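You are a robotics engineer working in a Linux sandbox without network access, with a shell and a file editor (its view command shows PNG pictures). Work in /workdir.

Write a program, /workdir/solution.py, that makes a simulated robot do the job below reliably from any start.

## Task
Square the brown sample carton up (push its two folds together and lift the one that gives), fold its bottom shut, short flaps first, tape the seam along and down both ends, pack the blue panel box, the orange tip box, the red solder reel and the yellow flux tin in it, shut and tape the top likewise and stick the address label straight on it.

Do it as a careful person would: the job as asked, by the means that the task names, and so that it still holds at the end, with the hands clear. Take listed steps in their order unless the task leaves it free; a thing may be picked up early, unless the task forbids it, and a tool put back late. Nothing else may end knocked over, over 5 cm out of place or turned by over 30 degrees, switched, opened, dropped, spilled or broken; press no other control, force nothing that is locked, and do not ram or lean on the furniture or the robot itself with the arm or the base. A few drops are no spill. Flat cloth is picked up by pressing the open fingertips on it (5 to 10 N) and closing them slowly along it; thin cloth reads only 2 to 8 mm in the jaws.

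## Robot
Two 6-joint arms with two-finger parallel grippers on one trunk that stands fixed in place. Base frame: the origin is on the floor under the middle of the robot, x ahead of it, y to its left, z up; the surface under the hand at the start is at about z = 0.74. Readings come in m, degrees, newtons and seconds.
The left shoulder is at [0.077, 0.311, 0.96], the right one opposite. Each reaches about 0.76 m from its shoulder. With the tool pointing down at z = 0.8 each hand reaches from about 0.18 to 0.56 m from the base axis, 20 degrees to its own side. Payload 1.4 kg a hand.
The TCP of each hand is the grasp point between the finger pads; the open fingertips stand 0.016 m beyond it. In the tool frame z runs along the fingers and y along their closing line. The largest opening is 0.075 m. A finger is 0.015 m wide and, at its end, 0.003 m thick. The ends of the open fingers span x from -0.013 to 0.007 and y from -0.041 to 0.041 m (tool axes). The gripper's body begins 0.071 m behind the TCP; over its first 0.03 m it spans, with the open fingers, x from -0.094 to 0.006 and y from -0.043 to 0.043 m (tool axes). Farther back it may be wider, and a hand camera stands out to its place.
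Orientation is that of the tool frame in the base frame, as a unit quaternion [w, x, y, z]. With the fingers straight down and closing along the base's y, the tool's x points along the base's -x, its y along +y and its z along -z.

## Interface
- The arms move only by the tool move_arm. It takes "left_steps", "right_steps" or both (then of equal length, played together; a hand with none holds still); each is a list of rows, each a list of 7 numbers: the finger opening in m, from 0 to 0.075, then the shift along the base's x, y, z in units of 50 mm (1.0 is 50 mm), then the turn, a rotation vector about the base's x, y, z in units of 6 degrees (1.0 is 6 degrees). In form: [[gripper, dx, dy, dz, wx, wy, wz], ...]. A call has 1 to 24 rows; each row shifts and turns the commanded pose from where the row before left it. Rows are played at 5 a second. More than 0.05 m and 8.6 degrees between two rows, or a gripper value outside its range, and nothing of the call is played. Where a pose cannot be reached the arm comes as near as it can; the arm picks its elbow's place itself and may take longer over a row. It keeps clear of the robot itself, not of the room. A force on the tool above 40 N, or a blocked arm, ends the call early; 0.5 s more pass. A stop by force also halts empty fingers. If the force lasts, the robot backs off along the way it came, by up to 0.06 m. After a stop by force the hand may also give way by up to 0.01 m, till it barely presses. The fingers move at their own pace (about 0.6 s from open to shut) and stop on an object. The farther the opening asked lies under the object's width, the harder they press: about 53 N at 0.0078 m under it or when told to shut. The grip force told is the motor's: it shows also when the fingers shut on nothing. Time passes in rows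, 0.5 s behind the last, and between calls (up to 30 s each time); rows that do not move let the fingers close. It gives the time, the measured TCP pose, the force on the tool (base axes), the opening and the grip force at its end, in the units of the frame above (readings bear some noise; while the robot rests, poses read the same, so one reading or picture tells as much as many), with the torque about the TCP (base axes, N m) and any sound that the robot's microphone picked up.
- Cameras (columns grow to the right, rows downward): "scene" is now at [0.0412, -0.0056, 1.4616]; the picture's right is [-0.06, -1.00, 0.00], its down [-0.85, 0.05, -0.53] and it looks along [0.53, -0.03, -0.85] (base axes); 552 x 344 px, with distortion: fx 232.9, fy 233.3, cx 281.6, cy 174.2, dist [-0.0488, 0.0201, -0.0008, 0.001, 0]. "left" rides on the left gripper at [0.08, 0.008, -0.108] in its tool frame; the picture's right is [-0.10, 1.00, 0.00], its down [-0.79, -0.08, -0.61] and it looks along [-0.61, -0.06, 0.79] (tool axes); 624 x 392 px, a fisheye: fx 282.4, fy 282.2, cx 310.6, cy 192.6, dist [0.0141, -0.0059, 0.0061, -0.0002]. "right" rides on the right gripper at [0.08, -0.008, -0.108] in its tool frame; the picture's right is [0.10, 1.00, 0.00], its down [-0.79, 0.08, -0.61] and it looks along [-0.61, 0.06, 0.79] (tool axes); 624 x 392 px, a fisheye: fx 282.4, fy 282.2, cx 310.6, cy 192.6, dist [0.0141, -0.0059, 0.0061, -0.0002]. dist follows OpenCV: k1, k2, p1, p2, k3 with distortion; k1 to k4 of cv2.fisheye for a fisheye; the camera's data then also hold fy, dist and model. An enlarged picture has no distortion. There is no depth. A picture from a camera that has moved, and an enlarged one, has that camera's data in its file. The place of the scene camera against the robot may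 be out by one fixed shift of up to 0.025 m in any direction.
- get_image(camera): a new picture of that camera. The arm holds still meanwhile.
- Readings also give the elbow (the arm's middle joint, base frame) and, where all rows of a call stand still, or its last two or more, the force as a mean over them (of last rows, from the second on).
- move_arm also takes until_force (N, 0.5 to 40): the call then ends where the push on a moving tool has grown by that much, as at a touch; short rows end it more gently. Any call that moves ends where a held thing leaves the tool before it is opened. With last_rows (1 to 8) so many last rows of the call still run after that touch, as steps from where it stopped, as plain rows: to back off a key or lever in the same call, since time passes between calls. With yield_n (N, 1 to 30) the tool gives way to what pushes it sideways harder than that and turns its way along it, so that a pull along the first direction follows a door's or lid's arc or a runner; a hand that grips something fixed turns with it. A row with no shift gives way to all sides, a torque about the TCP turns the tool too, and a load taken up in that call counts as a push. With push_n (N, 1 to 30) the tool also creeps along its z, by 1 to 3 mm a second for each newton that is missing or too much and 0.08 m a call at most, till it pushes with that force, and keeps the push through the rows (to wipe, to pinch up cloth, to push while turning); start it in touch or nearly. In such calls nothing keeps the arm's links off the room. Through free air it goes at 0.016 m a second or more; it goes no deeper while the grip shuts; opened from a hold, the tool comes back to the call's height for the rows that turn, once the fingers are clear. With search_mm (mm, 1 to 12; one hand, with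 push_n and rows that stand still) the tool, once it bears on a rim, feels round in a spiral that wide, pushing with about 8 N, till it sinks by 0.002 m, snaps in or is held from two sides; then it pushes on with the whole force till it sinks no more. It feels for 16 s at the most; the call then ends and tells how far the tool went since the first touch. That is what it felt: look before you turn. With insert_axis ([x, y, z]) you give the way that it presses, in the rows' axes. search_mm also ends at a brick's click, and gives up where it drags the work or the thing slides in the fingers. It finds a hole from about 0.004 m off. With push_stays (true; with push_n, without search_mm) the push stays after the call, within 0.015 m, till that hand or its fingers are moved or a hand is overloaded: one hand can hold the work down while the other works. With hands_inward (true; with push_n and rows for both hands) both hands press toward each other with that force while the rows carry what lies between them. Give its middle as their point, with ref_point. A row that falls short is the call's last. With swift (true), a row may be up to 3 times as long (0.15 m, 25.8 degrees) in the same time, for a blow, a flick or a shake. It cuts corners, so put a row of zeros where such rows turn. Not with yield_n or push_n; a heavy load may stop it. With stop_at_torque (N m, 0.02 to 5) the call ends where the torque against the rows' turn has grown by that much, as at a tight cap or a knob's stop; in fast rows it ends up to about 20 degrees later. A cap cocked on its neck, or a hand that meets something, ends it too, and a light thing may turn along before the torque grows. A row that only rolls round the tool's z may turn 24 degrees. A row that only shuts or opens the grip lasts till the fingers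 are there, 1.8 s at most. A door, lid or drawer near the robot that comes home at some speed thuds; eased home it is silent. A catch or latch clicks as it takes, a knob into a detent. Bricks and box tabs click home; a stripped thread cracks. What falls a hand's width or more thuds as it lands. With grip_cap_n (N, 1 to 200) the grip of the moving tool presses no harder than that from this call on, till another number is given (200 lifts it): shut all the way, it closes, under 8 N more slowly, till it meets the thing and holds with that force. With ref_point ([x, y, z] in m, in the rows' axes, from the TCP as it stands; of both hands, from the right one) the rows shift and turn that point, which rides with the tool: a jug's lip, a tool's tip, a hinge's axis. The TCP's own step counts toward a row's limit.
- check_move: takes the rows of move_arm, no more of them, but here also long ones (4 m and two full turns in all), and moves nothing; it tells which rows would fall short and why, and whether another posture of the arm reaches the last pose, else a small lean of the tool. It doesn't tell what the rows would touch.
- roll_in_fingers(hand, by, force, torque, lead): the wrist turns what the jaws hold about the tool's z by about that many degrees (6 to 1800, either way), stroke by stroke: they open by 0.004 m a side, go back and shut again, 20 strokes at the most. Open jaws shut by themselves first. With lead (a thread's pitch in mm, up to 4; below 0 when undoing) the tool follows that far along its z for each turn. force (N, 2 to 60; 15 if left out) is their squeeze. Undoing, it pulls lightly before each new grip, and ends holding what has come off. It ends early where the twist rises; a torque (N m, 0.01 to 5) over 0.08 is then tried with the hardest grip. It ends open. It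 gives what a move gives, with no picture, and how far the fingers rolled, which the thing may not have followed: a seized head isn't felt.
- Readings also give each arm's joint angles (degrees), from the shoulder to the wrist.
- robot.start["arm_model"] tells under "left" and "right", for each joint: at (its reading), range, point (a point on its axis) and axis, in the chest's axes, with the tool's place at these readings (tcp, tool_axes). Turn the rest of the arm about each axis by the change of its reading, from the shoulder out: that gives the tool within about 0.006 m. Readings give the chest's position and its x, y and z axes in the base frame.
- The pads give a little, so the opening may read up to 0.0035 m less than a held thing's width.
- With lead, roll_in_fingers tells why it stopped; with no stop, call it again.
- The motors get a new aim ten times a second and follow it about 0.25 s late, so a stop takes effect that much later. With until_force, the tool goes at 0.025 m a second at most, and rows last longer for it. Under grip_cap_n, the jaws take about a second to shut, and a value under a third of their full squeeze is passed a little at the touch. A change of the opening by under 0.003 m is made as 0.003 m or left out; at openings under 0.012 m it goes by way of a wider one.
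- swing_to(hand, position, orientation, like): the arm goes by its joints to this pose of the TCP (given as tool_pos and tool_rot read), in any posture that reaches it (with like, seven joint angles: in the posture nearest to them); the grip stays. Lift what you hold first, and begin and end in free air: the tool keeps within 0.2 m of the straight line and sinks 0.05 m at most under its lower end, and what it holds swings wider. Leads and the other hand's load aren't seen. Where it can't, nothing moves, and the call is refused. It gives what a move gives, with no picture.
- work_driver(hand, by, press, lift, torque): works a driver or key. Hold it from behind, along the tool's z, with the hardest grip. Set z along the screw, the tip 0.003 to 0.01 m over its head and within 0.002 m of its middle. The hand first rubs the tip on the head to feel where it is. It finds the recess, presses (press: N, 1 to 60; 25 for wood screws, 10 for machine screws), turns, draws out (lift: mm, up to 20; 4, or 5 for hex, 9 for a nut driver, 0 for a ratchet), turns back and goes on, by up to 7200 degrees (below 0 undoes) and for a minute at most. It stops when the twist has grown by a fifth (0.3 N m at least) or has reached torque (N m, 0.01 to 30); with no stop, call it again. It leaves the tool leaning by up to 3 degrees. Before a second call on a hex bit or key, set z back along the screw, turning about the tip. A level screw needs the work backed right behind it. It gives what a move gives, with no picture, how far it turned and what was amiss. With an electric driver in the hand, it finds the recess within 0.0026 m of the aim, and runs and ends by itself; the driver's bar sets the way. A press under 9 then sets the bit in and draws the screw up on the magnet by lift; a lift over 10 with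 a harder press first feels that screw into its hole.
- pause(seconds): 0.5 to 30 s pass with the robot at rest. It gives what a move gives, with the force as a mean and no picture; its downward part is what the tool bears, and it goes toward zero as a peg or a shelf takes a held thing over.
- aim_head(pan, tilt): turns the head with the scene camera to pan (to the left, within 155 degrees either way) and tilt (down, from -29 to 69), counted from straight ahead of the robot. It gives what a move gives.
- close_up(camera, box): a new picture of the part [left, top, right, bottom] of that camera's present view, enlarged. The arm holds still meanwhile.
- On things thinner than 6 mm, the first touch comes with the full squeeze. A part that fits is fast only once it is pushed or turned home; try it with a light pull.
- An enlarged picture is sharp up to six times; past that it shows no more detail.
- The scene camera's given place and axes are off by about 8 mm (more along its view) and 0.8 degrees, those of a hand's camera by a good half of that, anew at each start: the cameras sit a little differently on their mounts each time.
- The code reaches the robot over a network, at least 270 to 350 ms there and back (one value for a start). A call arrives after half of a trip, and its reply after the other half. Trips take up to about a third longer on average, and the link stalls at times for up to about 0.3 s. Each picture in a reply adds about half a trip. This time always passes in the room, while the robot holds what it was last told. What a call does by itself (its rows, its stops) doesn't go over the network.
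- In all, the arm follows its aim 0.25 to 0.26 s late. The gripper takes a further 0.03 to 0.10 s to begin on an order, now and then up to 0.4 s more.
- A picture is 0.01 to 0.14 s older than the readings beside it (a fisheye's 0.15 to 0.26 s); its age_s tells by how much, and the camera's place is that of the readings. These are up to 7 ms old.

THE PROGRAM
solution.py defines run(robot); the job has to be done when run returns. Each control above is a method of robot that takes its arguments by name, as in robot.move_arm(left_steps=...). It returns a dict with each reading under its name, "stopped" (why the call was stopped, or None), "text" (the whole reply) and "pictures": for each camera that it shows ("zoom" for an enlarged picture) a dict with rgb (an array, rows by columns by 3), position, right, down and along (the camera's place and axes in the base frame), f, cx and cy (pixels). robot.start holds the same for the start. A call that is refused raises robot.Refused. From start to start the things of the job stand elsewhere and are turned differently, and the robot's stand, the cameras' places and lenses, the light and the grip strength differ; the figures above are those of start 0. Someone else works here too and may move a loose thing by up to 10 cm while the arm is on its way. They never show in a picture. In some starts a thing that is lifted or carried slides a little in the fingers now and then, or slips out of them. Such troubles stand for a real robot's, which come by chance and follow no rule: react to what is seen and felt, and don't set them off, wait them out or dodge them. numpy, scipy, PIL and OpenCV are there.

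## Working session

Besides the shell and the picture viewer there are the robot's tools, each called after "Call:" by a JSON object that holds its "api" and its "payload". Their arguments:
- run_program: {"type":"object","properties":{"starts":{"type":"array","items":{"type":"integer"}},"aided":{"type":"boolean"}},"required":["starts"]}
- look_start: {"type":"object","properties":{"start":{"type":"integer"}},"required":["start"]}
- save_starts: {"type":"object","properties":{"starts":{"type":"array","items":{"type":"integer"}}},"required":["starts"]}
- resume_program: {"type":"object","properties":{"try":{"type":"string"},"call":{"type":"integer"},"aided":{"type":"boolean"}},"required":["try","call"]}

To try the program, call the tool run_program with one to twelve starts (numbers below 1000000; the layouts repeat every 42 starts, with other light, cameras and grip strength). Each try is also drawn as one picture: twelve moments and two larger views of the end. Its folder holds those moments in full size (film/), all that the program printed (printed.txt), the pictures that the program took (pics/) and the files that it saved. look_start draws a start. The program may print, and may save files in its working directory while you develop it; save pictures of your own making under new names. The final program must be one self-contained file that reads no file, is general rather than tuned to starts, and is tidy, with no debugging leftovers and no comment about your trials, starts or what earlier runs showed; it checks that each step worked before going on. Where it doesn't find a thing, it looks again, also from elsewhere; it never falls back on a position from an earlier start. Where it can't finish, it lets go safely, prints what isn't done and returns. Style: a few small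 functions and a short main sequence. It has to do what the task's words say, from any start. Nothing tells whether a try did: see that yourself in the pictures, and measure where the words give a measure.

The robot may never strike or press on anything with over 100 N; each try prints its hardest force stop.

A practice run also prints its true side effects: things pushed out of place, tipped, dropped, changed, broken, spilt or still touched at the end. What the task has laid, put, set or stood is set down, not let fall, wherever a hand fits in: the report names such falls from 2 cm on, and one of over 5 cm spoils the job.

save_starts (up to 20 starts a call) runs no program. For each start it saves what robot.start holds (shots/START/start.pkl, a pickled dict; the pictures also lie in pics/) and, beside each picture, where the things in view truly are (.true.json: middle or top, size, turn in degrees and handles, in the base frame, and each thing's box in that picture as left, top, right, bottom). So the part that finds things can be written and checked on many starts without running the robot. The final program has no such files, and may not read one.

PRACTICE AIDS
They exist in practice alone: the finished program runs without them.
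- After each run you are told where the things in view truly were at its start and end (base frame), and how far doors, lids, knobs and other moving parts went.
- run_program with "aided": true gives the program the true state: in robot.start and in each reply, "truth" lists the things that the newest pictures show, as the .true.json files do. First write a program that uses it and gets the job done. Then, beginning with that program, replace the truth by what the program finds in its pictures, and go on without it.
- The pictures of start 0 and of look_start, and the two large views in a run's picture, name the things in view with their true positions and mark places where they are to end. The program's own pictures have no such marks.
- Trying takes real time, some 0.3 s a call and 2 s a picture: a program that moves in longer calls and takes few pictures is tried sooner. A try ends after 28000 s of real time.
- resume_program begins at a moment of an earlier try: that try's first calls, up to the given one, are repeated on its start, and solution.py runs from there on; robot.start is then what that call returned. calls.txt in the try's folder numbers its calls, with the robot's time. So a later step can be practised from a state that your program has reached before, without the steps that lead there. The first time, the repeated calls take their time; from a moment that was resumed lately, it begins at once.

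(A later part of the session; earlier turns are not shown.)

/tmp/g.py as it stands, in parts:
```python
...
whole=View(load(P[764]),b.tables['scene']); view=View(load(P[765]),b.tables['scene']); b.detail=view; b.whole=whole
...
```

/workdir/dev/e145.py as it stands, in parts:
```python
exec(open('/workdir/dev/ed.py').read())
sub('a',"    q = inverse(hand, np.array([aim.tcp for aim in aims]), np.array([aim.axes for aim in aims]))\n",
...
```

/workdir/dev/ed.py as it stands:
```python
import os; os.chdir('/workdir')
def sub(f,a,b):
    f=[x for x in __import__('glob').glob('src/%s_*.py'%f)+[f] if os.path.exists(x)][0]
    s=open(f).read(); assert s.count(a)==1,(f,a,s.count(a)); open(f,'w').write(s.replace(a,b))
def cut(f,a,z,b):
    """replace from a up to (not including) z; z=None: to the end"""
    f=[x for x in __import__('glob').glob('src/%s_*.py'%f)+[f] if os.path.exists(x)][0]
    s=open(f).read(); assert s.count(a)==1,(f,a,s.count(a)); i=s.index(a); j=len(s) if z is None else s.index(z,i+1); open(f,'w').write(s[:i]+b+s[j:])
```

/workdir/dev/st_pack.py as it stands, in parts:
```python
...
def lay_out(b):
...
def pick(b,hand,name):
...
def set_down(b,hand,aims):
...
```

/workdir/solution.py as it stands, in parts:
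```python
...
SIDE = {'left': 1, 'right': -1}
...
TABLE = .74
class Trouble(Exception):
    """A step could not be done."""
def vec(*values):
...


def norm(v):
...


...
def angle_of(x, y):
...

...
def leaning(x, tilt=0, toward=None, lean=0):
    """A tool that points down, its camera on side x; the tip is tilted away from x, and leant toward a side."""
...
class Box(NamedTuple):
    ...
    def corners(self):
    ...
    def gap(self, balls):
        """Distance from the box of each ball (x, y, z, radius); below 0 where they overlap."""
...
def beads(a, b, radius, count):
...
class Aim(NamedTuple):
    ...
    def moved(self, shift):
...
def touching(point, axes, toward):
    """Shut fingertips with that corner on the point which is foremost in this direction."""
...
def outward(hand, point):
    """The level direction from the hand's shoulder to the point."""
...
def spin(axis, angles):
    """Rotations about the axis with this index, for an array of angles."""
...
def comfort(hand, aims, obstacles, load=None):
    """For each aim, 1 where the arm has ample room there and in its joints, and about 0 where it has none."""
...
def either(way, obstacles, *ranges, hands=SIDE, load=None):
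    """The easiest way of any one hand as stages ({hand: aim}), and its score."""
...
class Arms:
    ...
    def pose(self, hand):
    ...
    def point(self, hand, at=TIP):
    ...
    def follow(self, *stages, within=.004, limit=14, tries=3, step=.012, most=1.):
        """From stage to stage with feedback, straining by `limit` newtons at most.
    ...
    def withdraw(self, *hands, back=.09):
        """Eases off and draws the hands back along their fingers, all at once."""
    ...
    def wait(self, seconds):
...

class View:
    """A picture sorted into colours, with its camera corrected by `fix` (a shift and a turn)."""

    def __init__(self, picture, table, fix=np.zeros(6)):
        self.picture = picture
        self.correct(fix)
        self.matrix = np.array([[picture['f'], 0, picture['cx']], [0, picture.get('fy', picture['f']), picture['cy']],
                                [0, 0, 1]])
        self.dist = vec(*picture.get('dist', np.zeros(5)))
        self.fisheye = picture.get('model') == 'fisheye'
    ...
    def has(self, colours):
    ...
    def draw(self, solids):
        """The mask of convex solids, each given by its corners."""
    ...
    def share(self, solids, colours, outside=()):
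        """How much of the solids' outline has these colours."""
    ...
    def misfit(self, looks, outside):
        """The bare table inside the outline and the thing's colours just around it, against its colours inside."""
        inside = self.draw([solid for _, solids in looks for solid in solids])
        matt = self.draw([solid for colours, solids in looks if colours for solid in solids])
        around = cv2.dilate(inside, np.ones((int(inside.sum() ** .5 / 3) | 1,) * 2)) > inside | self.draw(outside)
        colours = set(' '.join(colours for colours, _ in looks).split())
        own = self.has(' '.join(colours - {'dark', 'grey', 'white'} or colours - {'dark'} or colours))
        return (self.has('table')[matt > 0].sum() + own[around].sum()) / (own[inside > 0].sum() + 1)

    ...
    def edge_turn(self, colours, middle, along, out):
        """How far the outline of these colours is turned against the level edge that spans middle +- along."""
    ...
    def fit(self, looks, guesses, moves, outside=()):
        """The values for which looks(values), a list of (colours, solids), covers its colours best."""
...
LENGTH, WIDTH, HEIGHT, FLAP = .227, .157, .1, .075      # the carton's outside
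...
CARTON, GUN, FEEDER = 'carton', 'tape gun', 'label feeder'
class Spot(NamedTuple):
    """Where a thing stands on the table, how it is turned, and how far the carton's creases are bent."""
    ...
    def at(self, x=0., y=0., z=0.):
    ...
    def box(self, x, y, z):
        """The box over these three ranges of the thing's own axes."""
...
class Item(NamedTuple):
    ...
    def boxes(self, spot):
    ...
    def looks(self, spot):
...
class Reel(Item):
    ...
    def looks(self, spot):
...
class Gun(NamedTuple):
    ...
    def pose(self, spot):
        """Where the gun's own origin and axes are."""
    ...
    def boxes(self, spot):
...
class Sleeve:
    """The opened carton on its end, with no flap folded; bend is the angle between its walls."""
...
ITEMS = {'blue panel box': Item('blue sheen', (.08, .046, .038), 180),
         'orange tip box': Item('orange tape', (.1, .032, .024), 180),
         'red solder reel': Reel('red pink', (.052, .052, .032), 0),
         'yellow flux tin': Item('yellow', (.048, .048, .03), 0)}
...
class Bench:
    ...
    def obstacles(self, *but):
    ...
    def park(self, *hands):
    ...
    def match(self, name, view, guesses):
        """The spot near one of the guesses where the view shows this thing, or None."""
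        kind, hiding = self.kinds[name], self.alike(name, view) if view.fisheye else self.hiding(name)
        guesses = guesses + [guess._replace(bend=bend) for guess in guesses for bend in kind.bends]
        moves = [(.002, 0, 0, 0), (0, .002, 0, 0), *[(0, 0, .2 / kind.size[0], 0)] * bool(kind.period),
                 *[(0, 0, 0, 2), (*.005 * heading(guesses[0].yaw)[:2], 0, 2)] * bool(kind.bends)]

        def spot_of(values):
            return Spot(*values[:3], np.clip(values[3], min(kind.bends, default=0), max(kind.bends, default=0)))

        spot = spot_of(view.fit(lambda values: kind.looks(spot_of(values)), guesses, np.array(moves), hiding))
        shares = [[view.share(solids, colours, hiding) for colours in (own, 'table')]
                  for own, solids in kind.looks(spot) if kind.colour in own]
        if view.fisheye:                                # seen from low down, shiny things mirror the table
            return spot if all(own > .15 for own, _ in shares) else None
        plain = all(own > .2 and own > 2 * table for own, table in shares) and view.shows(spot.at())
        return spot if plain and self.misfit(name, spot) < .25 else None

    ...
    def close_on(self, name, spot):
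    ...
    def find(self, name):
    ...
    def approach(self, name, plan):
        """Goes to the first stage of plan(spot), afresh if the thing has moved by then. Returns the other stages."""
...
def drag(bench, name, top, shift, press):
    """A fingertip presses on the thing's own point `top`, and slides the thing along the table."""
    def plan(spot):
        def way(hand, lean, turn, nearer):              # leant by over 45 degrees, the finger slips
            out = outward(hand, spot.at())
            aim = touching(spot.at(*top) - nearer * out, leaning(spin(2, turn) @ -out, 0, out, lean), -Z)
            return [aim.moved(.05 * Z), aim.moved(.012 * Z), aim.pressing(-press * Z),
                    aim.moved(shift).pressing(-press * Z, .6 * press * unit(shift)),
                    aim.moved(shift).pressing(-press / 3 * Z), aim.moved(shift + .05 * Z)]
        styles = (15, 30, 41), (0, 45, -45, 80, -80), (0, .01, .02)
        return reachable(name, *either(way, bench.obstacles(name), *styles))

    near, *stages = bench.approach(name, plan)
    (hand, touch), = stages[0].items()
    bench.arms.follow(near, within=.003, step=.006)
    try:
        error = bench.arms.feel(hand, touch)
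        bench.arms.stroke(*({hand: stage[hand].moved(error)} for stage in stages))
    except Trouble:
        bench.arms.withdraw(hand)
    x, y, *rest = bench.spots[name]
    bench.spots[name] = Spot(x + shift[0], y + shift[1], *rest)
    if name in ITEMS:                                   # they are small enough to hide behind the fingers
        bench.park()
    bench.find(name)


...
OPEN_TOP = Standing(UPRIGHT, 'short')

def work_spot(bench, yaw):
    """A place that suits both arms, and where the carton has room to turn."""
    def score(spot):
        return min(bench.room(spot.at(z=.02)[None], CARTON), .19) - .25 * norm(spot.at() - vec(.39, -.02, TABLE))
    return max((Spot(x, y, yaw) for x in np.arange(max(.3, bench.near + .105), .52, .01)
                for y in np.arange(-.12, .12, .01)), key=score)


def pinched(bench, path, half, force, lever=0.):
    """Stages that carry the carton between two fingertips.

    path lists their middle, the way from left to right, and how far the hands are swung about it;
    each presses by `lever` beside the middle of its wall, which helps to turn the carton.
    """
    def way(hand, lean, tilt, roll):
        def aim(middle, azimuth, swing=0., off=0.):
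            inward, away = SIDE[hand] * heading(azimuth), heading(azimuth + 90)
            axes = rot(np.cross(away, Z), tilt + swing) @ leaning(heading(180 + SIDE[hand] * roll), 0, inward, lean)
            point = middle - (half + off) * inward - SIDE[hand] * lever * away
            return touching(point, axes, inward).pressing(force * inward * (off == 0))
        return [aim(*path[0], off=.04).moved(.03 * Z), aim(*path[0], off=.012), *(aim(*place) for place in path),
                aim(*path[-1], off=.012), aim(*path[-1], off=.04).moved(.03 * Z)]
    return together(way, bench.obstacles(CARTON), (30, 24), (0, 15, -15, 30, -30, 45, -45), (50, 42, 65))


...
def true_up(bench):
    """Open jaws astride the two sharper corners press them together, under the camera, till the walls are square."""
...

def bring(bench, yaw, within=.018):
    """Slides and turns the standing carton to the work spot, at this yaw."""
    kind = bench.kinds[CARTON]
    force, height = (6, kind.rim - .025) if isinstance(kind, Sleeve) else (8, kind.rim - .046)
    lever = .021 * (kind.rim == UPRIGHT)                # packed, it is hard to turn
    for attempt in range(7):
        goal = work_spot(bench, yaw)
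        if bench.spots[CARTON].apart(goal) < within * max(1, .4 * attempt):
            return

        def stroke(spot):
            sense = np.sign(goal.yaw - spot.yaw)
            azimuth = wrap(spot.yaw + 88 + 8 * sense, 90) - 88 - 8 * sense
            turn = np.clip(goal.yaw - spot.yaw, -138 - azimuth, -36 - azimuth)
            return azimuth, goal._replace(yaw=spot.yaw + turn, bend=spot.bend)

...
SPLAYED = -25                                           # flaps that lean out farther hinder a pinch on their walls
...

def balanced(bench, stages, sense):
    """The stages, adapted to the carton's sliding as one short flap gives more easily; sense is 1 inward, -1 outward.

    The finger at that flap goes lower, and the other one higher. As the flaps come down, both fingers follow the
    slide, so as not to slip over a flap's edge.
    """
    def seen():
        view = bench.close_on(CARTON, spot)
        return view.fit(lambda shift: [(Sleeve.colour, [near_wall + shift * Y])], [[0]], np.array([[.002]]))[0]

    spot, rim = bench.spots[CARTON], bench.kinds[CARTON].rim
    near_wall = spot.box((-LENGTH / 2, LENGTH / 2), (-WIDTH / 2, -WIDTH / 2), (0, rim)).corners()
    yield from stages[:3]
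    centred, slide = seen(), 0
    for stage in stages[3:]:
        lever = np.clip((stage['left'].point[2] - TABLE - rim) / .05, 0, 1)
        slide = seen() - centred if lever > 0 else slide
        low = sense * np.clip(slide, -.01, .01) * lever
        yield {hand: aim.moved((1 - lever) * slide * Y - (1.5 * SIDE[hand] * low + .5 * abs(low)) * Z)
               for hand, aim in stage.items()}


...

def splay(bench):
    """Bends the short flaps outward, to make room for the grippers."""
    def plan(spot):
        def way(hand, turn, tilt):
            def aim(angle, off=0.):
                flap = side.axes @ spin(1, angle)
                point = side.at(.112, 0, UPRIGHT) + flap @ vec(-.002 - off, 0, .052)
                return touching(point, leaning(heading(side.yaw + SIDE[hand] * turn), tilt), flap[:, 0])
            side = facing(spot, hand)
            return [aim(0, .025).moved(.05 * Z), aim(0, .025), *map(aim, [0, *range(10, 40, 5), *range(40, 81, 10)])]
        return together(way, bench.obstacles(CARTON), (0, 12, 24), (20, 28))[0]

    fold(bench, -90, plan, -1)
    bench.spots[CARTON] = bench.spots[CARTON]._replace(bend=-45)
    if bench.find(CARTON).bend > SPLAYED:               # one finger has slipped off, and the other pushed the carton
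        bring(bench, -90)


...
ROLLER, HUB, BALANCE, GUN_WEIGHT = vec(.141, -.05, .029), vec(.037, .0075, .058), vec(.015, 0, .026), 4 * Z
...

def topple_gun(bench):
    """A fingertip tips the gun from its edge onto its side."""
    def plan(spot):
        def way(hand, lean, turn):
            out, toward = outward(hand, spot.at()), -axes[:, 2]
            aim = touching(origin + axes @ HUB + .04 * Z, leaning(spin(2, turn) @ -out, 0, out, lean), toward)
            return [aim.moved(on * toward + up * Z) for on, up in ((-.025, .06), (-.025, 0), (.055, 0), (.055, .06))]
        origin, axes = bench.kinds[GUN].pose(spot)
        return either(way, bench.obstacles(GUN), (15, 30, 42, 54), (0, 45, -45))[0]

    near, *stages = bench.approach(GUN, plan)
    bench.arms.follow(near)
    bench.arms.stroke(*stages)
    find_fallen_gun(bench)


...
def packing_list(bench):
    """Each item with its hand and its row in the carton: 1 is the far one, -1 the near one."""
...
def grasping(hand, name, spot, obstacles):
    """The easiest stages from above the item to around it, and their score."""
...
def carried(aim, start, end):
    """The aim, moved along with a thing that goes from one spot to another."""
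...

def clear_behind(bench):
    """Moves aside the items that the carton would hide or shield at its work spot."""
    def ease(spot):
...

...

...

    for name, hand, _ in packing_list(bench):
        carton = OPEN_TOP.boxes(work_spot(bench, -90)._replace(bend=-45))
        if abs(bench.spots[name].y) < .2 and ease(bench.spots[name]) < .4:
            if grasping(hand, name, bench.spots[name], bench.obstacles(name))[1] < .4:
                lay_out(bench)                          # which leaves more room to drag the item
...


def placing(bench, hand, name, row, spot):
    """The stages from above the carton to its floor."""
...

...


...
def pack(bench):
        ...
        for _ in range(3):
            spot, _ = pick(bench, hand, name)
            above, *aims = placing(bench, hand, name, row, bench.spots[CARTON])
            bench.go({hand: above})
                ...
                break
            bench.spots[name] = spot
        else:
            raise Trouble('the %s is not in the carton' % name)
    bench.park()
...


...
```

View /workdir/view/a.png

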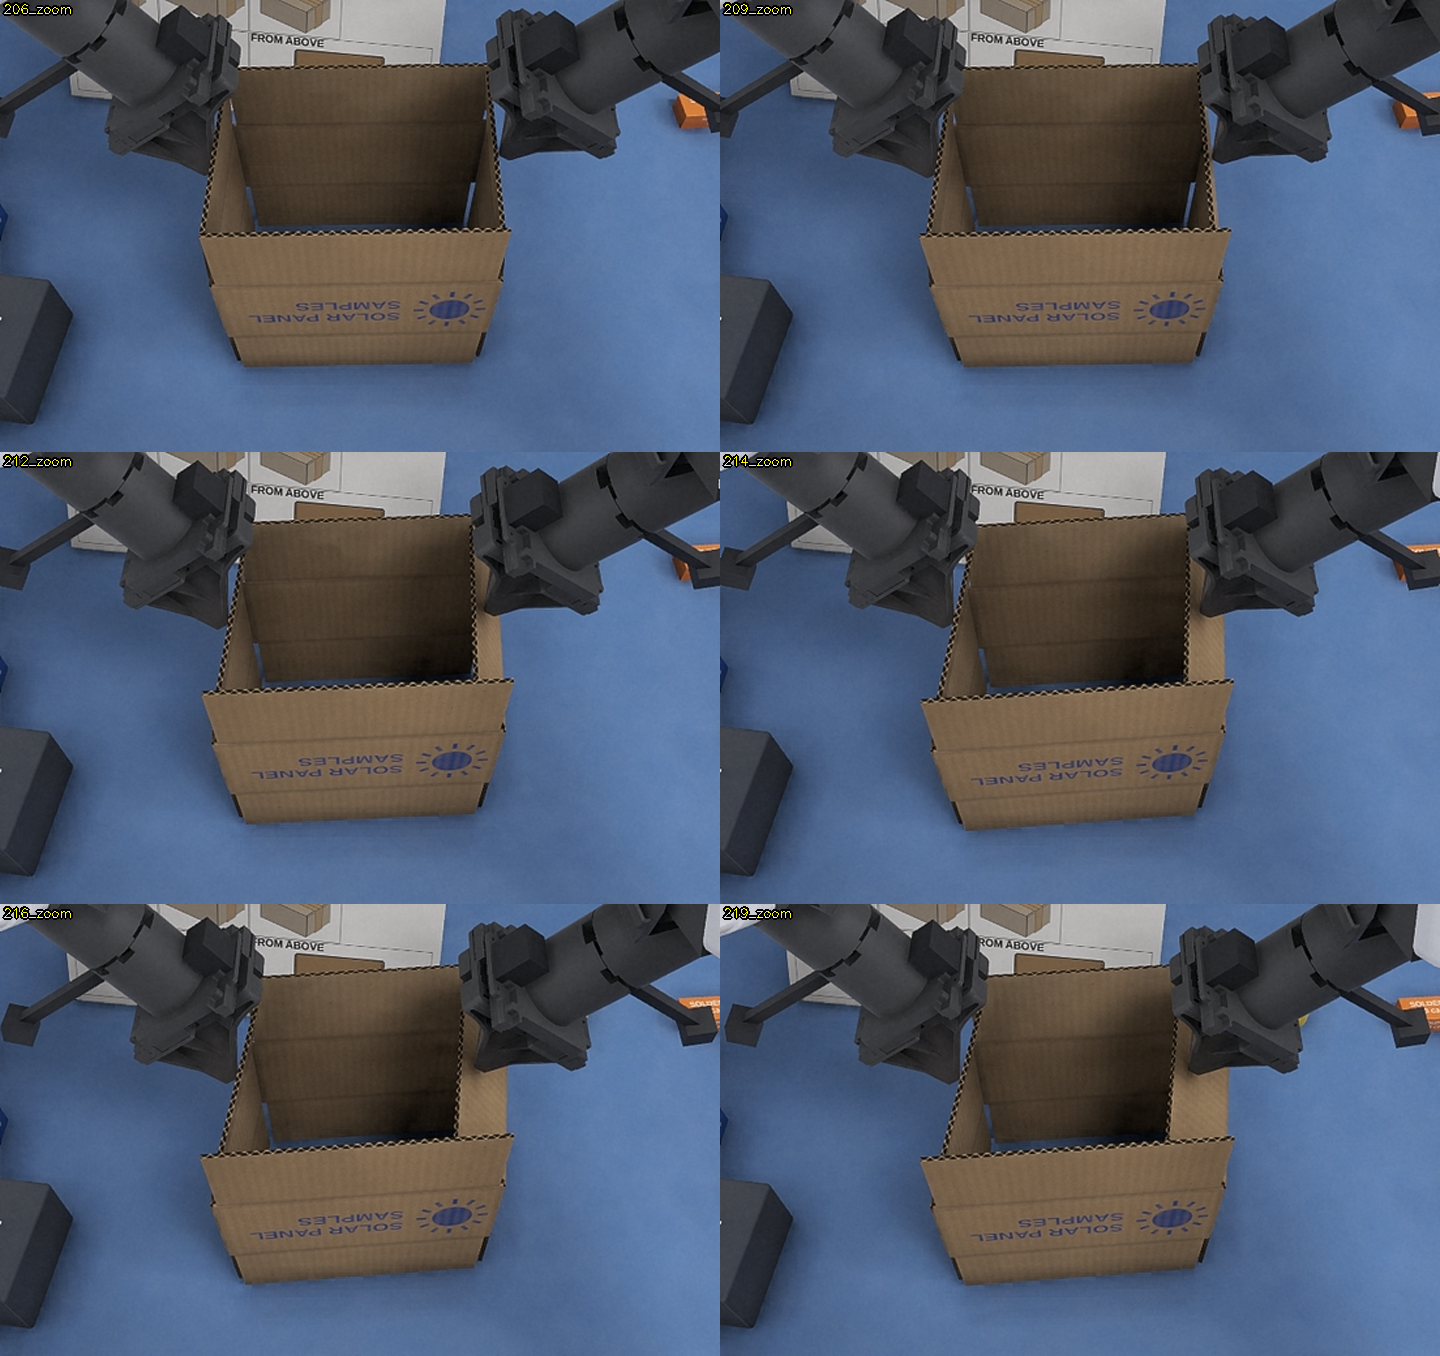

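```bash
cd /workdir; cat src/l_label.py; python3 dev/pic.py 149_start158 1040 1185 21; cp view/t.png view/a.png
```

```text
# ---------------------------------------------------------------- the address label

LABEL_BALLS = beads((.025, 0, 0), (.07, 0, 0), .03, 3)
RAILS = np.vstack([beads((-.01, y, -.085), (-.07, y, -.085), .02, 3) for y in (-.056, .056)])   # of the open fingers
LABEL_END, LABEL_BEND = -.083, .035             # its free end on the feeder, and how far from there it bends


def label_hold(side, swing):
    """Fingers on both faces of the label's free end, swung to one side; the label runs along x from their tips."""
    axes = spin(2, swing) @ frame(X, side * Y)
    return Hold(-axes @ TIP, axes)


def pinching(hold, label, slope, x, z, grip=0.):
    """The lower fingertip at this place over the label's middle line, with the free end bent up by the slope."""
    return {'left': hold.aim(label.at(x, 0, z), label.axes @ spin(1, slope), -grip / 2 * Z, grip)}


def scooping(bench, feeder):
    """The left hand's stages that scoop the label's free end up and peel it off, their score, and the hold."""
    def way(hand, slope, side, swing):
        deep = .075 * cos(slope) - .003 - .007 * abs(sin(swing))
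        start = -.014 + deep * cos(slope) / sin(slope)
        bend = LABEL_BEND - .018 * cos(slope)
        return [pinching(label_hold(side, swing), feeder.shifted(0, LABEL_END, 90),
                         slope, x, Feeder.size[2] + z, grip)[hand]
                for x, z, grip in ((start - .01, .05, .075), (-.016, .006, .075), (start, -deep, .075),
                                   (start + .018, -.5 * deep, .055), (bend - .006, .002, .03),
                                   (bend - .003, .012, .012), (bend, .018 * sin(slope), 0), (bend, .04, 0),
                                   (bend + .02, .12, 0))]

    longer_trunk = TRUNK[0]._replace(middle=TRUNK[0].middle + .1 * Y)       # the hand is not to go round its end
    obstacles = bench.obstacles(FEEDER) + [longer_trunk]
    style, score = easiest('left', way, obstacles, (55, 62, 69), (-1, 1), (0, -14, 14, -28, 28), load=RAILS)
    return [{'left': aim} for aim in way('left', *style)], score, label_hold(*style[1:])


def veered(feeder, angle):
    """Where the feeder gets to as a push on the front of one side turns it by this angle."""
    return feeder.shifted(.1 * sin(angle), .1 * (1 - cos(angle)), angle)


def push_feeder(bench, goal):
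    """Pushes on the front of one side, which turns the feeder as it goes, and takes that place toward the goal."""
    def plan(spot):
        def way(hand, lean, turn):
            inward = sense * spot.axes[:, 0]
            aim = touching(spot.at(*place), leaning(spin(2, turn) @ inward, 0, inward, lean), inward)
            shift = goal.at(*place) - aim.point
            return [aim.moved(.06 * Z - .02 * inward), aim.moved(-.014 * inward), aim.pressing(4 * inward),
                    aim.moved(shift / max(1, norm(shift) / .075))]
        styles = (20, 10, 0), (0, 20, -20, 45, -45)
        return reachable(FEEDER, *either(way, bench.obstacles(FEEDER), *styles, hands=['left']))

    arms, start = bench.arms, bench.spots[FEEDER]
    sense = np.sign((goal.at() - start.at()) @ start.axes[:, 0])
    place = vec(-.06 * sense, -.035, .04)
    near, touch, end = (stage['left'] for stage in bench.approach(FEEDER, plan))
    arms.follow({'left': near}, within=.003)
    with suppress(Trouble):
        arms.shove('left', touch, end.point - touch.point)
    arms.withdraw('left')
    bench.spots[FEEDER] = start.toward(goal, norm(end.point - touch.point) / norm(goal.at(*place) - touch.point))
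    bench.park()
    bench.find(FEEDER)


def peel_label(bench):
    """Feels for the feeder's top with the upper finger, pinches the label's free end and peels it off.

    Returns the hold, or None if the hand was stopped before it had the label.
    """
    def plan(spot):
        stages, _, holds[:] = scooping(bench, spot)
        return stages

    arms, holds = bench.arms, []
    near, down, *rest = (stage['left'] for stage in bench.approach(FEEDER, plan))
    arms.follow({'left': near}, {'left': down}, within=.002, limit=8, step=.004)
    try:
        error = arms.feel('left', down.moved(-.003 * Z).pressing(-4 * Z))
    except Trouble:
        return arms.withdraw('left')
    arms.follow({'left': down.moved(error)}, within=.002, tries=4)
    for aim in rest:
        arms.glide({'left': aim.moved(error)}, step=.005)
    return Hold(*holds)


def label_place(spot):
    return spot.shifted(0, -.037)


def label_edge(bench, spot, height):
    """The middle of the far edge of the label that reaches out from this spot, in the last enlarged view; or None."""
    view = bench.detail
    x, y, _ = ((np.vstack([spot.at(), *view.blobs('white', TABLE + height)]) - spot.at()) @ spot.axes).T
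    near = (abs(x - .045) < .06) & (abs(y) < .052)
    if near.sum() > 500:
        far = np.percentile(x[near], 99)
        edge = spot.shifted(far, np.mean(np.percentile(y[near & (x > far - .012)], (2, 98))))
        turn = view.edge_turn('white', edge.at(z=height), .027 * spot.axes[:, 1], spot.axes[:, 0])
        return edge.shifted(turn=turn or 0)


def label_in_hand(bench, hold):
    """Shows the label over its place to the scene camera. Returns the hold as it is seen to be, or None."""
    def plan(spot):
        return [pinching(hold, Spot(.38, spot.y + .24, -20), 45, 0, .24),
                pinching(hold, label_place(spot), 20, -.025, height)]

    height = bench.kinds[CARTON].rim + .09
    bench.arms.load['left'] = hold.load(LABEL_BALLS)
    stage, = bench.approach(CARTON, plan)
    bench.go(stage)
    bench.arms.follow(stage, within=.002)
    shown = label_place(bench.spots[CARTON]).shifted(-.025)
    bench.close(shown.at(.03, 0, height), .1)
    if edge := label_edge(bench, shown, height - .022):         # it droops
        turn = spin(2, .6 * (shown.yaw - edge.yaw))             # part of the skew that is seen is only a tilt
        aside = (edge.at() - shown.at() - .065 * turn.T @ shown.axes[:, 0]) @ shown.axes[:, 1]
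        return Hold(turn @ (hold.tcp - aside * Y), turn @ hold.axes)
    del bench.arms.load['left']


def veer_needed(bench):
    """How far the feeder has to be turned for the hand to get at the label; it may stand too near the trunk."""
    return max((0, 20, -20, 30, -30, 40, -40, 50, -50, 60, -60),
               key=lambda angle: min(scooping(bench, veered(bench.spots[FEEDER], angle))[1], .45) - abs(angle) / 200)


def take_label(bench):
    """Takes the label off its feeder, and returns the hold on it."""
    for _ in range(4):
        if angle := veer_needed(bench):
            push_feeder(bench, veered(bench.spots[FEEDER], np.clip(angle, -30, 30)))
    for _ in range(4):
        if (hold := peel_label(bench)) and (hold := label_in_hand(bench, hold)):
            bench.kinds[FEEDER] = Feeder(loaded=False)
            return hold
        bench.park()
        bench.find(FEEDER)
    raise Trouble('the label does not come off its feeder')


def laying(bench, hold):
    """The stages that lay the held label on a long flap. Its far end touches first, and flatly, so as not to slew."""
    return [pinching(hold, label_place(bench.spots[CARTON]), slope, x, bench.kinds[CARTON].rim + z)
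            for slope, x, z in ((20, -.012, .075), (20, -.012, .055), (20, -.012, .04),
                                (22, -.013, .028), (45, -.016, .02))]


def pressing_label(bench, x):
    """The right fingertips come down on the label at this place along it."""
    label = label_place(bench.spots[CARTON])
    aim = Aim(label.at(x, 0, bench.kinds[CARTON].rim + .004), leaning(label.axes[:, 0], 30), .036, TIP + .006 * X)
    return [{'right': aim.moved(.014 * Z)}, {'right': aim.pressing(-6 * Z)}]


def label_skew(bench):
    """How far the label on the carton is turned against the seam, or None if it is not there."""
    spot = bench.find(CARTON)
    edge = label_edge(bench, label_place(spot).shifted(-.03), bench.kinds[CARTON].rim + .001)
    return edge and edge.yaw - spot.yaw


def lay_label(bench, hold, first):
    """The right hand holds the label down at `first` while the left one lets go, and then presses it on all along."""
    arms = bench.arms
    arms.follow(*laying(bench, hold), within=.003, step=.006)
    del arms.load['left']
    ahead, stages = bench.spots[CARTON].axes[:, 0], pressing_label(bench, first)
    bench.go({'right': stages[0]['right'].moved(.03 * Z + .02 * ahead)})
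    arms.follow(*stages)
    arms.grip('left', .016)
    arms.glide({'left': arms.aim['left'].moved(.02 * Z - .05 * ahead)}, step=.005)
    arms.withdraw('left', back=.08)
    for x in (.012, -.006, -.024, -.04):
        arms.glide({'right': arms.aim['right'].pressing(NONE).moved(.014 * Z)})
        arms.follow(*pressing_label(bench, x), tries=2)
    arms.withdraw('right', back=.06)
    bench.park()


def stick_label(bench):
    home = bench.feeder_home = bench.find(FEEDER)
    bench.furniture.append(veered(home, veer_needed(bench)).block(*Feeder.size))    # the carton is to keep off there
    bring(bench, -45, within=.035)
    bench.furniture.pop()
    bench.park()
    hold = take_label(bench)
    for first in (.03, .018, .008):
        lay_label(bench, hold, first)
        if (skew := label_skew(bench)) is not None:
            break
        hold = label_in_hand(bench, hold)                       # it may have stayed on the finger
        if not hold:
            raise Trouble('the label is lost')
    if skew is None or abs(skew) > 6:
        raise Trouble('the label is not stuck on straight')
[(1045, '1110_zoom.png'), (1047, '1112_zoom.png'), (1050, '1115_scene.png'), (1051, '1116_zoom.png'), (1067, '1132_zoom.png'), (1069, '1134_zoom.png'), (1085, '1150_zoom.png'), (1090, '1155_zoom.png'), (1121, '1187_zoom.png'), (1123, '1189_zoom.png'), (1127, '1193_right.png'), (1141, '1207_zoom.png'), (1145, '1211_zoom.png'), (1166, '1232_zoom.png'), (1168, '1234_zoom.png'), (1185, '1251_zoom.png')]
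```

View /workdir/view/a.png

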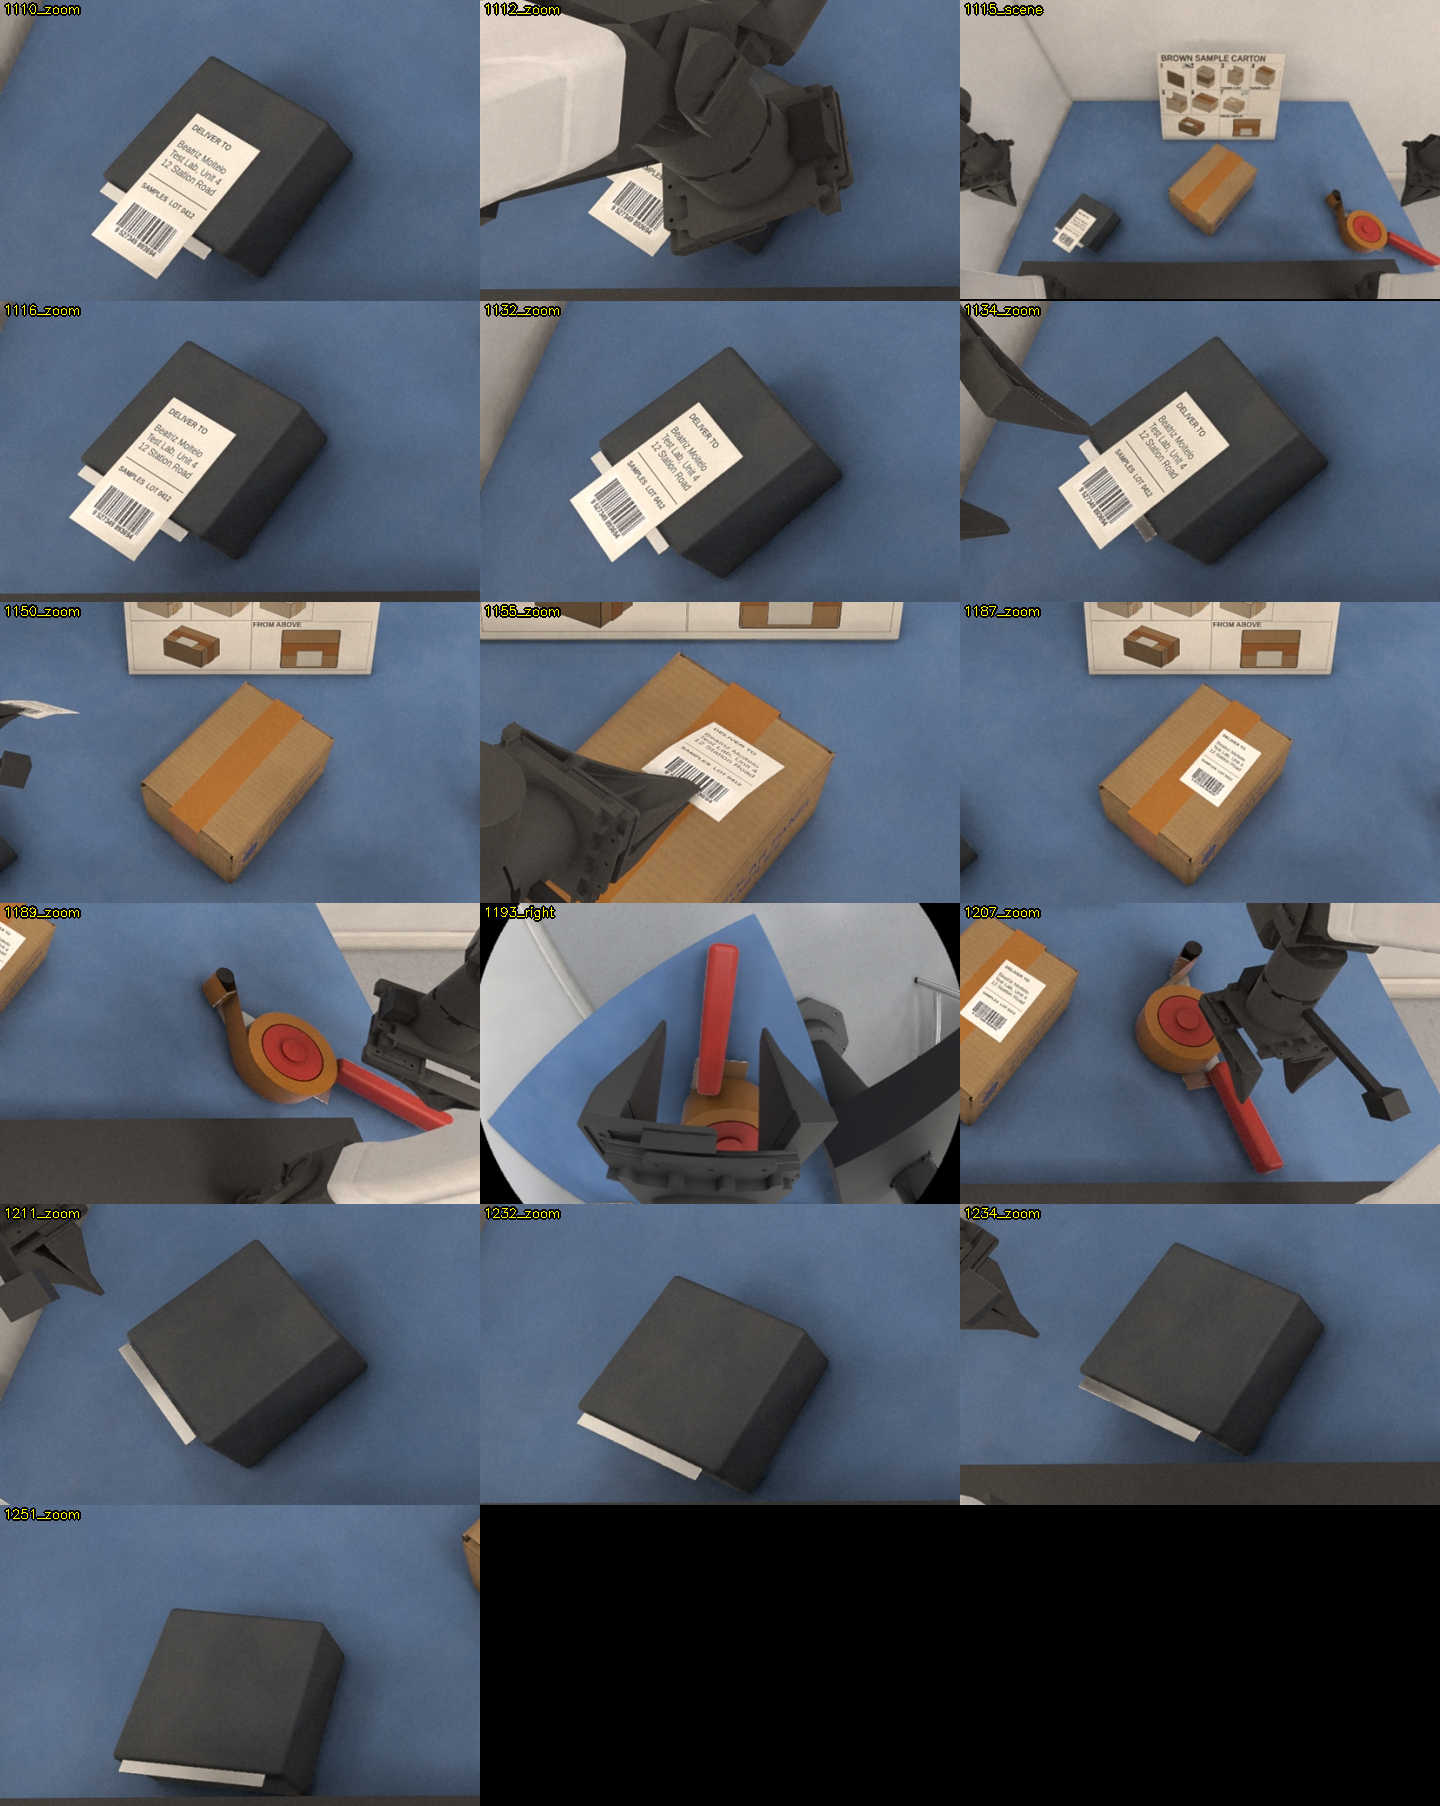

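```bash
cd /workdir; cp -r src dev/src_before_150; cp solution.py dev/final_149.py; python3 - <<'E'
exec(open('/workdir/dev/ed.py').read())
# shiny plate
sub('c','''class View:
''','''def shiny(looks):
    """The solids of bare metal, which may mirror the table."""
    return [solid for colours, solids in looks if 'grey' in colours for solid in solids]


class View:
''')
sub('c',"if colours for solid in solids])\n        around","if colours for solid in solids]) > self.draw(shiny(looks))\n        around")
sub('c',"self.has('table')[matt > 0].sum()","self.has('table')[matt].sum()")
sub('e',"""        shares = [[view.share(solids, colours, hiding) for colours in (own, 'table')]
                  for own, solids in kind.looks(spot) if kind.colour in own]""",
"""        looks = kind.looks(spot)
        shares = [[view.share(solids, colours, hiding + shiny(looks)) for colours in (own, 'table')]
                  for own, solids in looks if kind.colour in own]""")
# topple
cut('i','def topple_gun','    near, *stages','''def topple_gun(bench):
    """A fingertip tips the gun from its edge onto its side: the proper one, if there is room for that."""
    def plan(spot):
        def room(toward):
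            return min(bench.room([spot.at(x, 0, .03) + .1 * toward for x in (-.1, 0, .14)], GUN), .03)

        def way(hand, lean, turn):
            out = outward(hand, spot.at())
            aim = touching(middle - .029 * toward + .04 * Z, leaning(spin(2, turn) @ -out, 0, out, lean), toward)
            return [aim.moved(on * toward + up * Z) for on, up in ((-.025, .06), (-.025, 0), (.055, 0), (.055, .06))]
        origin, axes = bench.kinds[GUN].pose(spot)
        middle, toward = origin + axes @ (HUB * (1, 1, .5)), max(-axes[:, 2], axes[:, 2], key=room)
        return either(way, bench.obstacles(GUN), (15, 30, 42, 54), (0, 45, -45))[0]

''')
# abort
cut('h','def balanced','def splay','''def balanced(bench, stages, sense, most_turn):
    """The stages, adapted to the carton's sliding as one short flap gives more easily; sense is 1 inward, -1 outward.

    The finger at that flap goes lower, and the other one higher. As the flaps come down, both fingers follow the
    slide, so as not to slip over a flap's edge. None is given if the near wall turns, as that of a caving sleeve does.
    """
    def seen():
        view = bench.close_on(CARTON, spot)
        slid, = view.fit(lambda shift: [(Sleeve.colour, [near_wall + shift * Y])], [[0]], np.array([[.002]]))
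        turned = view.edge_turn(Sleeve.colour, spot.at(0, -WIDTH / 2) + slid * Y, .1 * along, -across)
        return vec(slid, turned or 0)

    spot, rim = bench.spots[CARTON], bench.kinds[CARTON].rim
    along, across, _ = spot.axes.T
    near_wall = spot.box((-LENGTH / 2, LENGTH / 2), (-WIDTH / 2, -WIDTH / 2), (0, rim)).corners()
    yield from stages[:3]
    centred, slide, turn = seen(), 0, 0
    for stage in stages[3:]:
        lever = np.clip((stage['left'].point[2] - TABLE - rim) / .05, 0, 1)
        if lever > 0:
            slide, turn = seen() - centred
        if lever > .4 and abs(turn) > most_turn:
            yield None
        low = sense * np.clip(slide, -.01, .01) * lever
        yield {hand: aim.moved((1 - lever) * slide * Y - (1.5 * SIDE[hand] * low + .5 * abs(low)) * Z)
               for hand, aim in stage.items()}


def fold(bench, yaw, plan, sense=0):
    """Folds two opposite flaps at once, so that the carton stays put, and holds them till their creases have set."""
    arms, empty = bench.arms, isinstance(bench.kinds[CARTON], Sleeve)
    for most_turn in (3.2, 4.5, 7) if empty else (90, 90, 90):
        if empty:                                       # pushed at its ends, it folds flat unless it is square
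            bring(bench, yaw, .05)
            true_up(bench)
        else:
            bring(bench, yaw, .018 if bench.spots[CARTON].bend > SPLAYED else .08)
        stages = bench.approach(CARTON, plan)
        done = all(stage and arms.follow(stage, within=.006, tries=4, limit=16, most=.03)
                   for stage in (balanced(bench, stages, sense, most_turn) if sense else stages))
        done = done and arms.follow(dict(arms.aim), limit=11, most=.022)
        arms.wait(20 if done else .5)
        arms.withdraw(*SIDE, back=.14)
        if done:
            return
        bench.find(CARTON)
    raise Trouble('the flaps do not fold')


''')
# hidden items
cut('g','def work_spot','def pinched','''def work_spot(bench, yaw, aside=0.):
    """A place that suits both arms, and where the carton has room to turn; or a tighter one farther aside."""
    def score(spot):
        room = min(bench.room(spot.at(z=.02)[None], CARTON), .14 if aside else .19)
        return room - .25 * norm(spot.at() - vec(.39, aside - .02, TABLE))
    return max((Spot(x, y, yaw) for x in np.arange(max(.3, bench.near + .105), .52, .01)
                for y in np.arange(-.12, .12, .01)), key=score)


''')
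sub('g',"def bring(bench, yaw, within=.018):","def bring(bench, yaw, within=.018, aside=0.):")
sub('g',"        goal = work_spot(bench, yaw)\n        if bench.spots","        goal = work_spot(bench, yaw, aside)\n        if bench.spots")
cut('k','def clear_behind','def placing','''def clear_behind(bench, hand, name):
    """Moves the item aside if the carton would hide or shield it at its work spot."""
    def ease(spot):
        sight = beads(spot.at(), bench.whole.origin, ITEMS[name].size[1] / 2, 40)
        seen = .5 + min(box.gap(sight).min() for box in carton) / .1
        return min(seen, grasping(hand, name, spot, bench.obstacles(name, CARTON) + carton)[1], .8)

    def worth(goal):
        reach = comfort(hand, [carried(aim, start, goal) for aim in aims], bench.obstacles()).min()
        room = min(bench.room(goal.at(z=.01)[None]), .1)
        return min(ease(goal), reach) + 3 * room - .5 * norm(goal.at() - start.at())

    def bearing(x, y):
        return angle_of(*outward(hand, vec(x, y, 0))[:2])

    carton, spot = OPEN_TOP.boxes(work_spot(bench, -90)._replace(bend=-45)), bench.spots[name]
    if ease(spot) >= .4:
        return
    if isinstance(bench.kinds[CARTON], Flat) and grasping(hand, name, spot, bench.obstacles(name))[1] < .4:
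        lay_out(bench)                                  # which leaves more room to drag the item
    start, aims = pick(bench, hand, name)
    goals = [Spot(x, y, start.yaw + bearing(x, y) - bearing(start.x, start.y))
             for x in np.arange(.3, .7, .04) for y in SIDE[hand] * np.arange(.14, .52, .04)]
    goal = max(filter(bench.holds, goals), key=worth)
    set_down(bench, hand, [carried(aim, start, goal) for aim in aims])
    bench.spots[name] = goal
    bench.park()
    bench.find(name)


def look_for(bench, hand, name):
    """Finds an item that has slipped out. If the carton hides it, that is turned and slid out of the way."""
    bench.park()
    with suppress(Trouble):
        return bench.find(name)
    for aside in SIDE[hand] * vec(0, -.13, .13):
        bring(bench, 0, .03, aside)
        bench.park()
        with suppress(Trouble):
            bench.find(name)
            break
    clear_behind(bench, hand, name)


''')
sub('k',"""            spot, _ = pick(bench, hand, name)
""","""            bring(bench, -90, .06)
            spot, _ = pick(bench, hand, name)
""")
sub('k',"""            bench.spots[name] = spot
        else:""","""            bench.spots[name] = spot
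            look_for(bench, hand, name)
        else:""")
sub('m',"    clear_behind(bench)\n","""    for name, hand, _ in packing_list(bench):
        if abs(bench.spots[name].y) < .2:
            clear_behind(bench, hand, name)
""")
E
dev/mk; awk 'length>120' solution.py; cat dev/st_pack.py; cat dev/benches.py; python3 /tmp/g.py; grep -l "fallen gun" runs/1[2-4]*/log.txt | head -30
```

```text
07:27:20
exec(open('/workdir/dev/benches.py').read())
import sys,copy,time
log=lambda *a:None
trace=[]
def drag(bench,name,top,shift,press):
    spot=bench.spots[name]
    def way(hand, lean, turn, nearer):
        out = outward(hand, spot.at())
        aim = touching(spot.at(*top) - nearer * out, leaning(spin(2, turn) @ -out, 0, out, lean), -Z)
        return [aim.moved(.05 * Z), aim.moved(.012 * Z), aim, aim.moved(shift), aim.moved(shift + .05 * Z)]
    S,sc=_either(way,bench.obstacles(name),(15, 30, 41), (0, 45, -45, 80, -80), (0, .01, .02))
    trace.append('%s%.2f(%d,%d)'%(list(S[0])[0][0],sc,*mm(shift)[:2])); reachable(name,S,sc)
    bench.spots[name]=spot._replace(x=spot.x+.9*shift[0],y=spot.y+.9*shift[1])
def lay_out(b):
    b.spots[CARTON]=place_to_open(b); trace.append('lay(%.2f)'%b.spots[CARTON].x)
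def pick(b,hand,name):
    trace.append(name.split()[0]+'(%.2f,%.2f)'%b.spots[name][:2]); bring_within_reach(b,hand,name); spot=b.spots.pop(name)
    S,sc=grasping(hand,name,spot,b.obstacles(name)); trace.append('g%.2f'%sc); return spot,[s[hand] for s in S]
def set_down(b,hand,aims):
    trace.append('put%.2f'%comfort(hand,aims,b.obstacles()).min())
Bench.park=lambda b,*a:None; Bench.find=lambda b,n:b.spots[n]
seen=set()
for n,b in benches():
    if n%42 in seen or n%2!=int(sys.argv[1]): continue
    seen.add(n%42); trace.clear()
    try:
        b.spots[GUN]=gun_rest(b); clear_behind(b); trace.append('|')
        b.kinds[CARTON]=OPEN_TOP; b.spots[CARTON]=work_spot(b,-90)._replace(bend=-43)
        for name,hand,row in packing_list(b):
            k=len(trace); pick(b,hand,name)
            if len(trace)==k+2 and float(trace[-1][1:])>.4: del trace[k:]
            aims=placing(b,hand,name,row,b.spots[CARTON]); j=min(joints(hand,a)[2] for a in aims)
            if j<30: trace.append('J3=%d'%j)
    except Trouble as t: trace.append('TROUBLE %s'%t)
    P(n,*trace,flush=True)
exec(open('/workdir/dev/sleeve_set.py').read())
import builtins
P=builtins.print
def benches(mark='survey'):
    out={}
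    for R in sorted(glob.glob('/workdir/runs/1[1-9]*_start*')):
        n=int(R.split('start')[1])
        try:
            if mark in pickle.load(open(R+'/state.pkl','rb')): out[n]=R
        except Exception: pass
    for n,R in sorted(out.items()):
        b=bench_of(R,mark); b.kinds[GUN]=Gun(); yield n,b
def resurvey(b,R):
    """the new board for a bench of an older run"""
    view=View(load(sorted(glob.glob(R+'/pics/03[01]_scene.png'))[0]),b.tables['scene'],b.fix)
    b.wide=lambda:view; f=b.find; b.find=lambda n:None; Bench.survey(b); del b.wide,b.find; return b
def show(b,R,calls,guess,name=CARTON,cols=3,w=500):
    Zs=zooms(R); ims=[]; Bench.match=_match
    for n,g in zip(calls,guess):
        b.detail=v=View(load(Zs[n]),b.tables['scene'],b.fix); s=b.match(name,v,[g]); P(n,s and np.round(s,3),s and round(b.misfit(name,s),3),round(b.misfit(name,g),3))
        im=v.picture['rgb'][...,::-1].copy(); im[v.draw(b.hiding(name))>0]//=2
        for c,S in b.kinds[name].looks(s or g):
            for q in S: cv2.polylines(im,[cv2.convexHull(np.clip(v.project(q),-1e4,1e4).astype(np.int32))],True,(0,255,0),1)
        ims.append(cv2.resize(im,(w,w*5//8),interpolation=cv2.INTER_AREA))
    ims+=[ims[0]*0]*(-len(ims)%cols); cv2.imwrite('/workdir/view/t.png',np.vstack([np.hstack(ims[i:i+cols]) for i in range(0,len(ims),cols)]))
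Spot(x=np.float64(0.6658521808137376), y=np.float64(0.051999999999999935), yaw=np.float64(0.0), bend=0.0)
patch [ 0.662 -0.19   0.78 ] 130
0 [ 0.766 -0.117 29.     0.   ] -300.8000167012215 [[np.float64(0.29), np.float64(0.01)]] 0.6766398158803222
90 [ 0.763 -0.142 32.833  0.   ] 1626.1999876499176 [[np.float64(0.31), np.float64(0.06)]] 0.8308411214953271
-90 [  0.583  -0.192 180.833   0.   ] 1142.1999926418064 [[np.float64(0.52), np.float64(0.22)]] 0.04629996042738425
180 [ 0.777 -0.131 36.     0.   ] 2549.999988436699 [[np.float64(0.27), np.float64(0.01)]] 0.7931456548347613
runs/123_start0/log.txt
runs/124_start0/log.txt
runs/132_start12/log.txt
runs/132_start7/log.txt
runs/140_start42/log.txt
runs/147_start34/log.txt
runs/147_start38/log.txt
```

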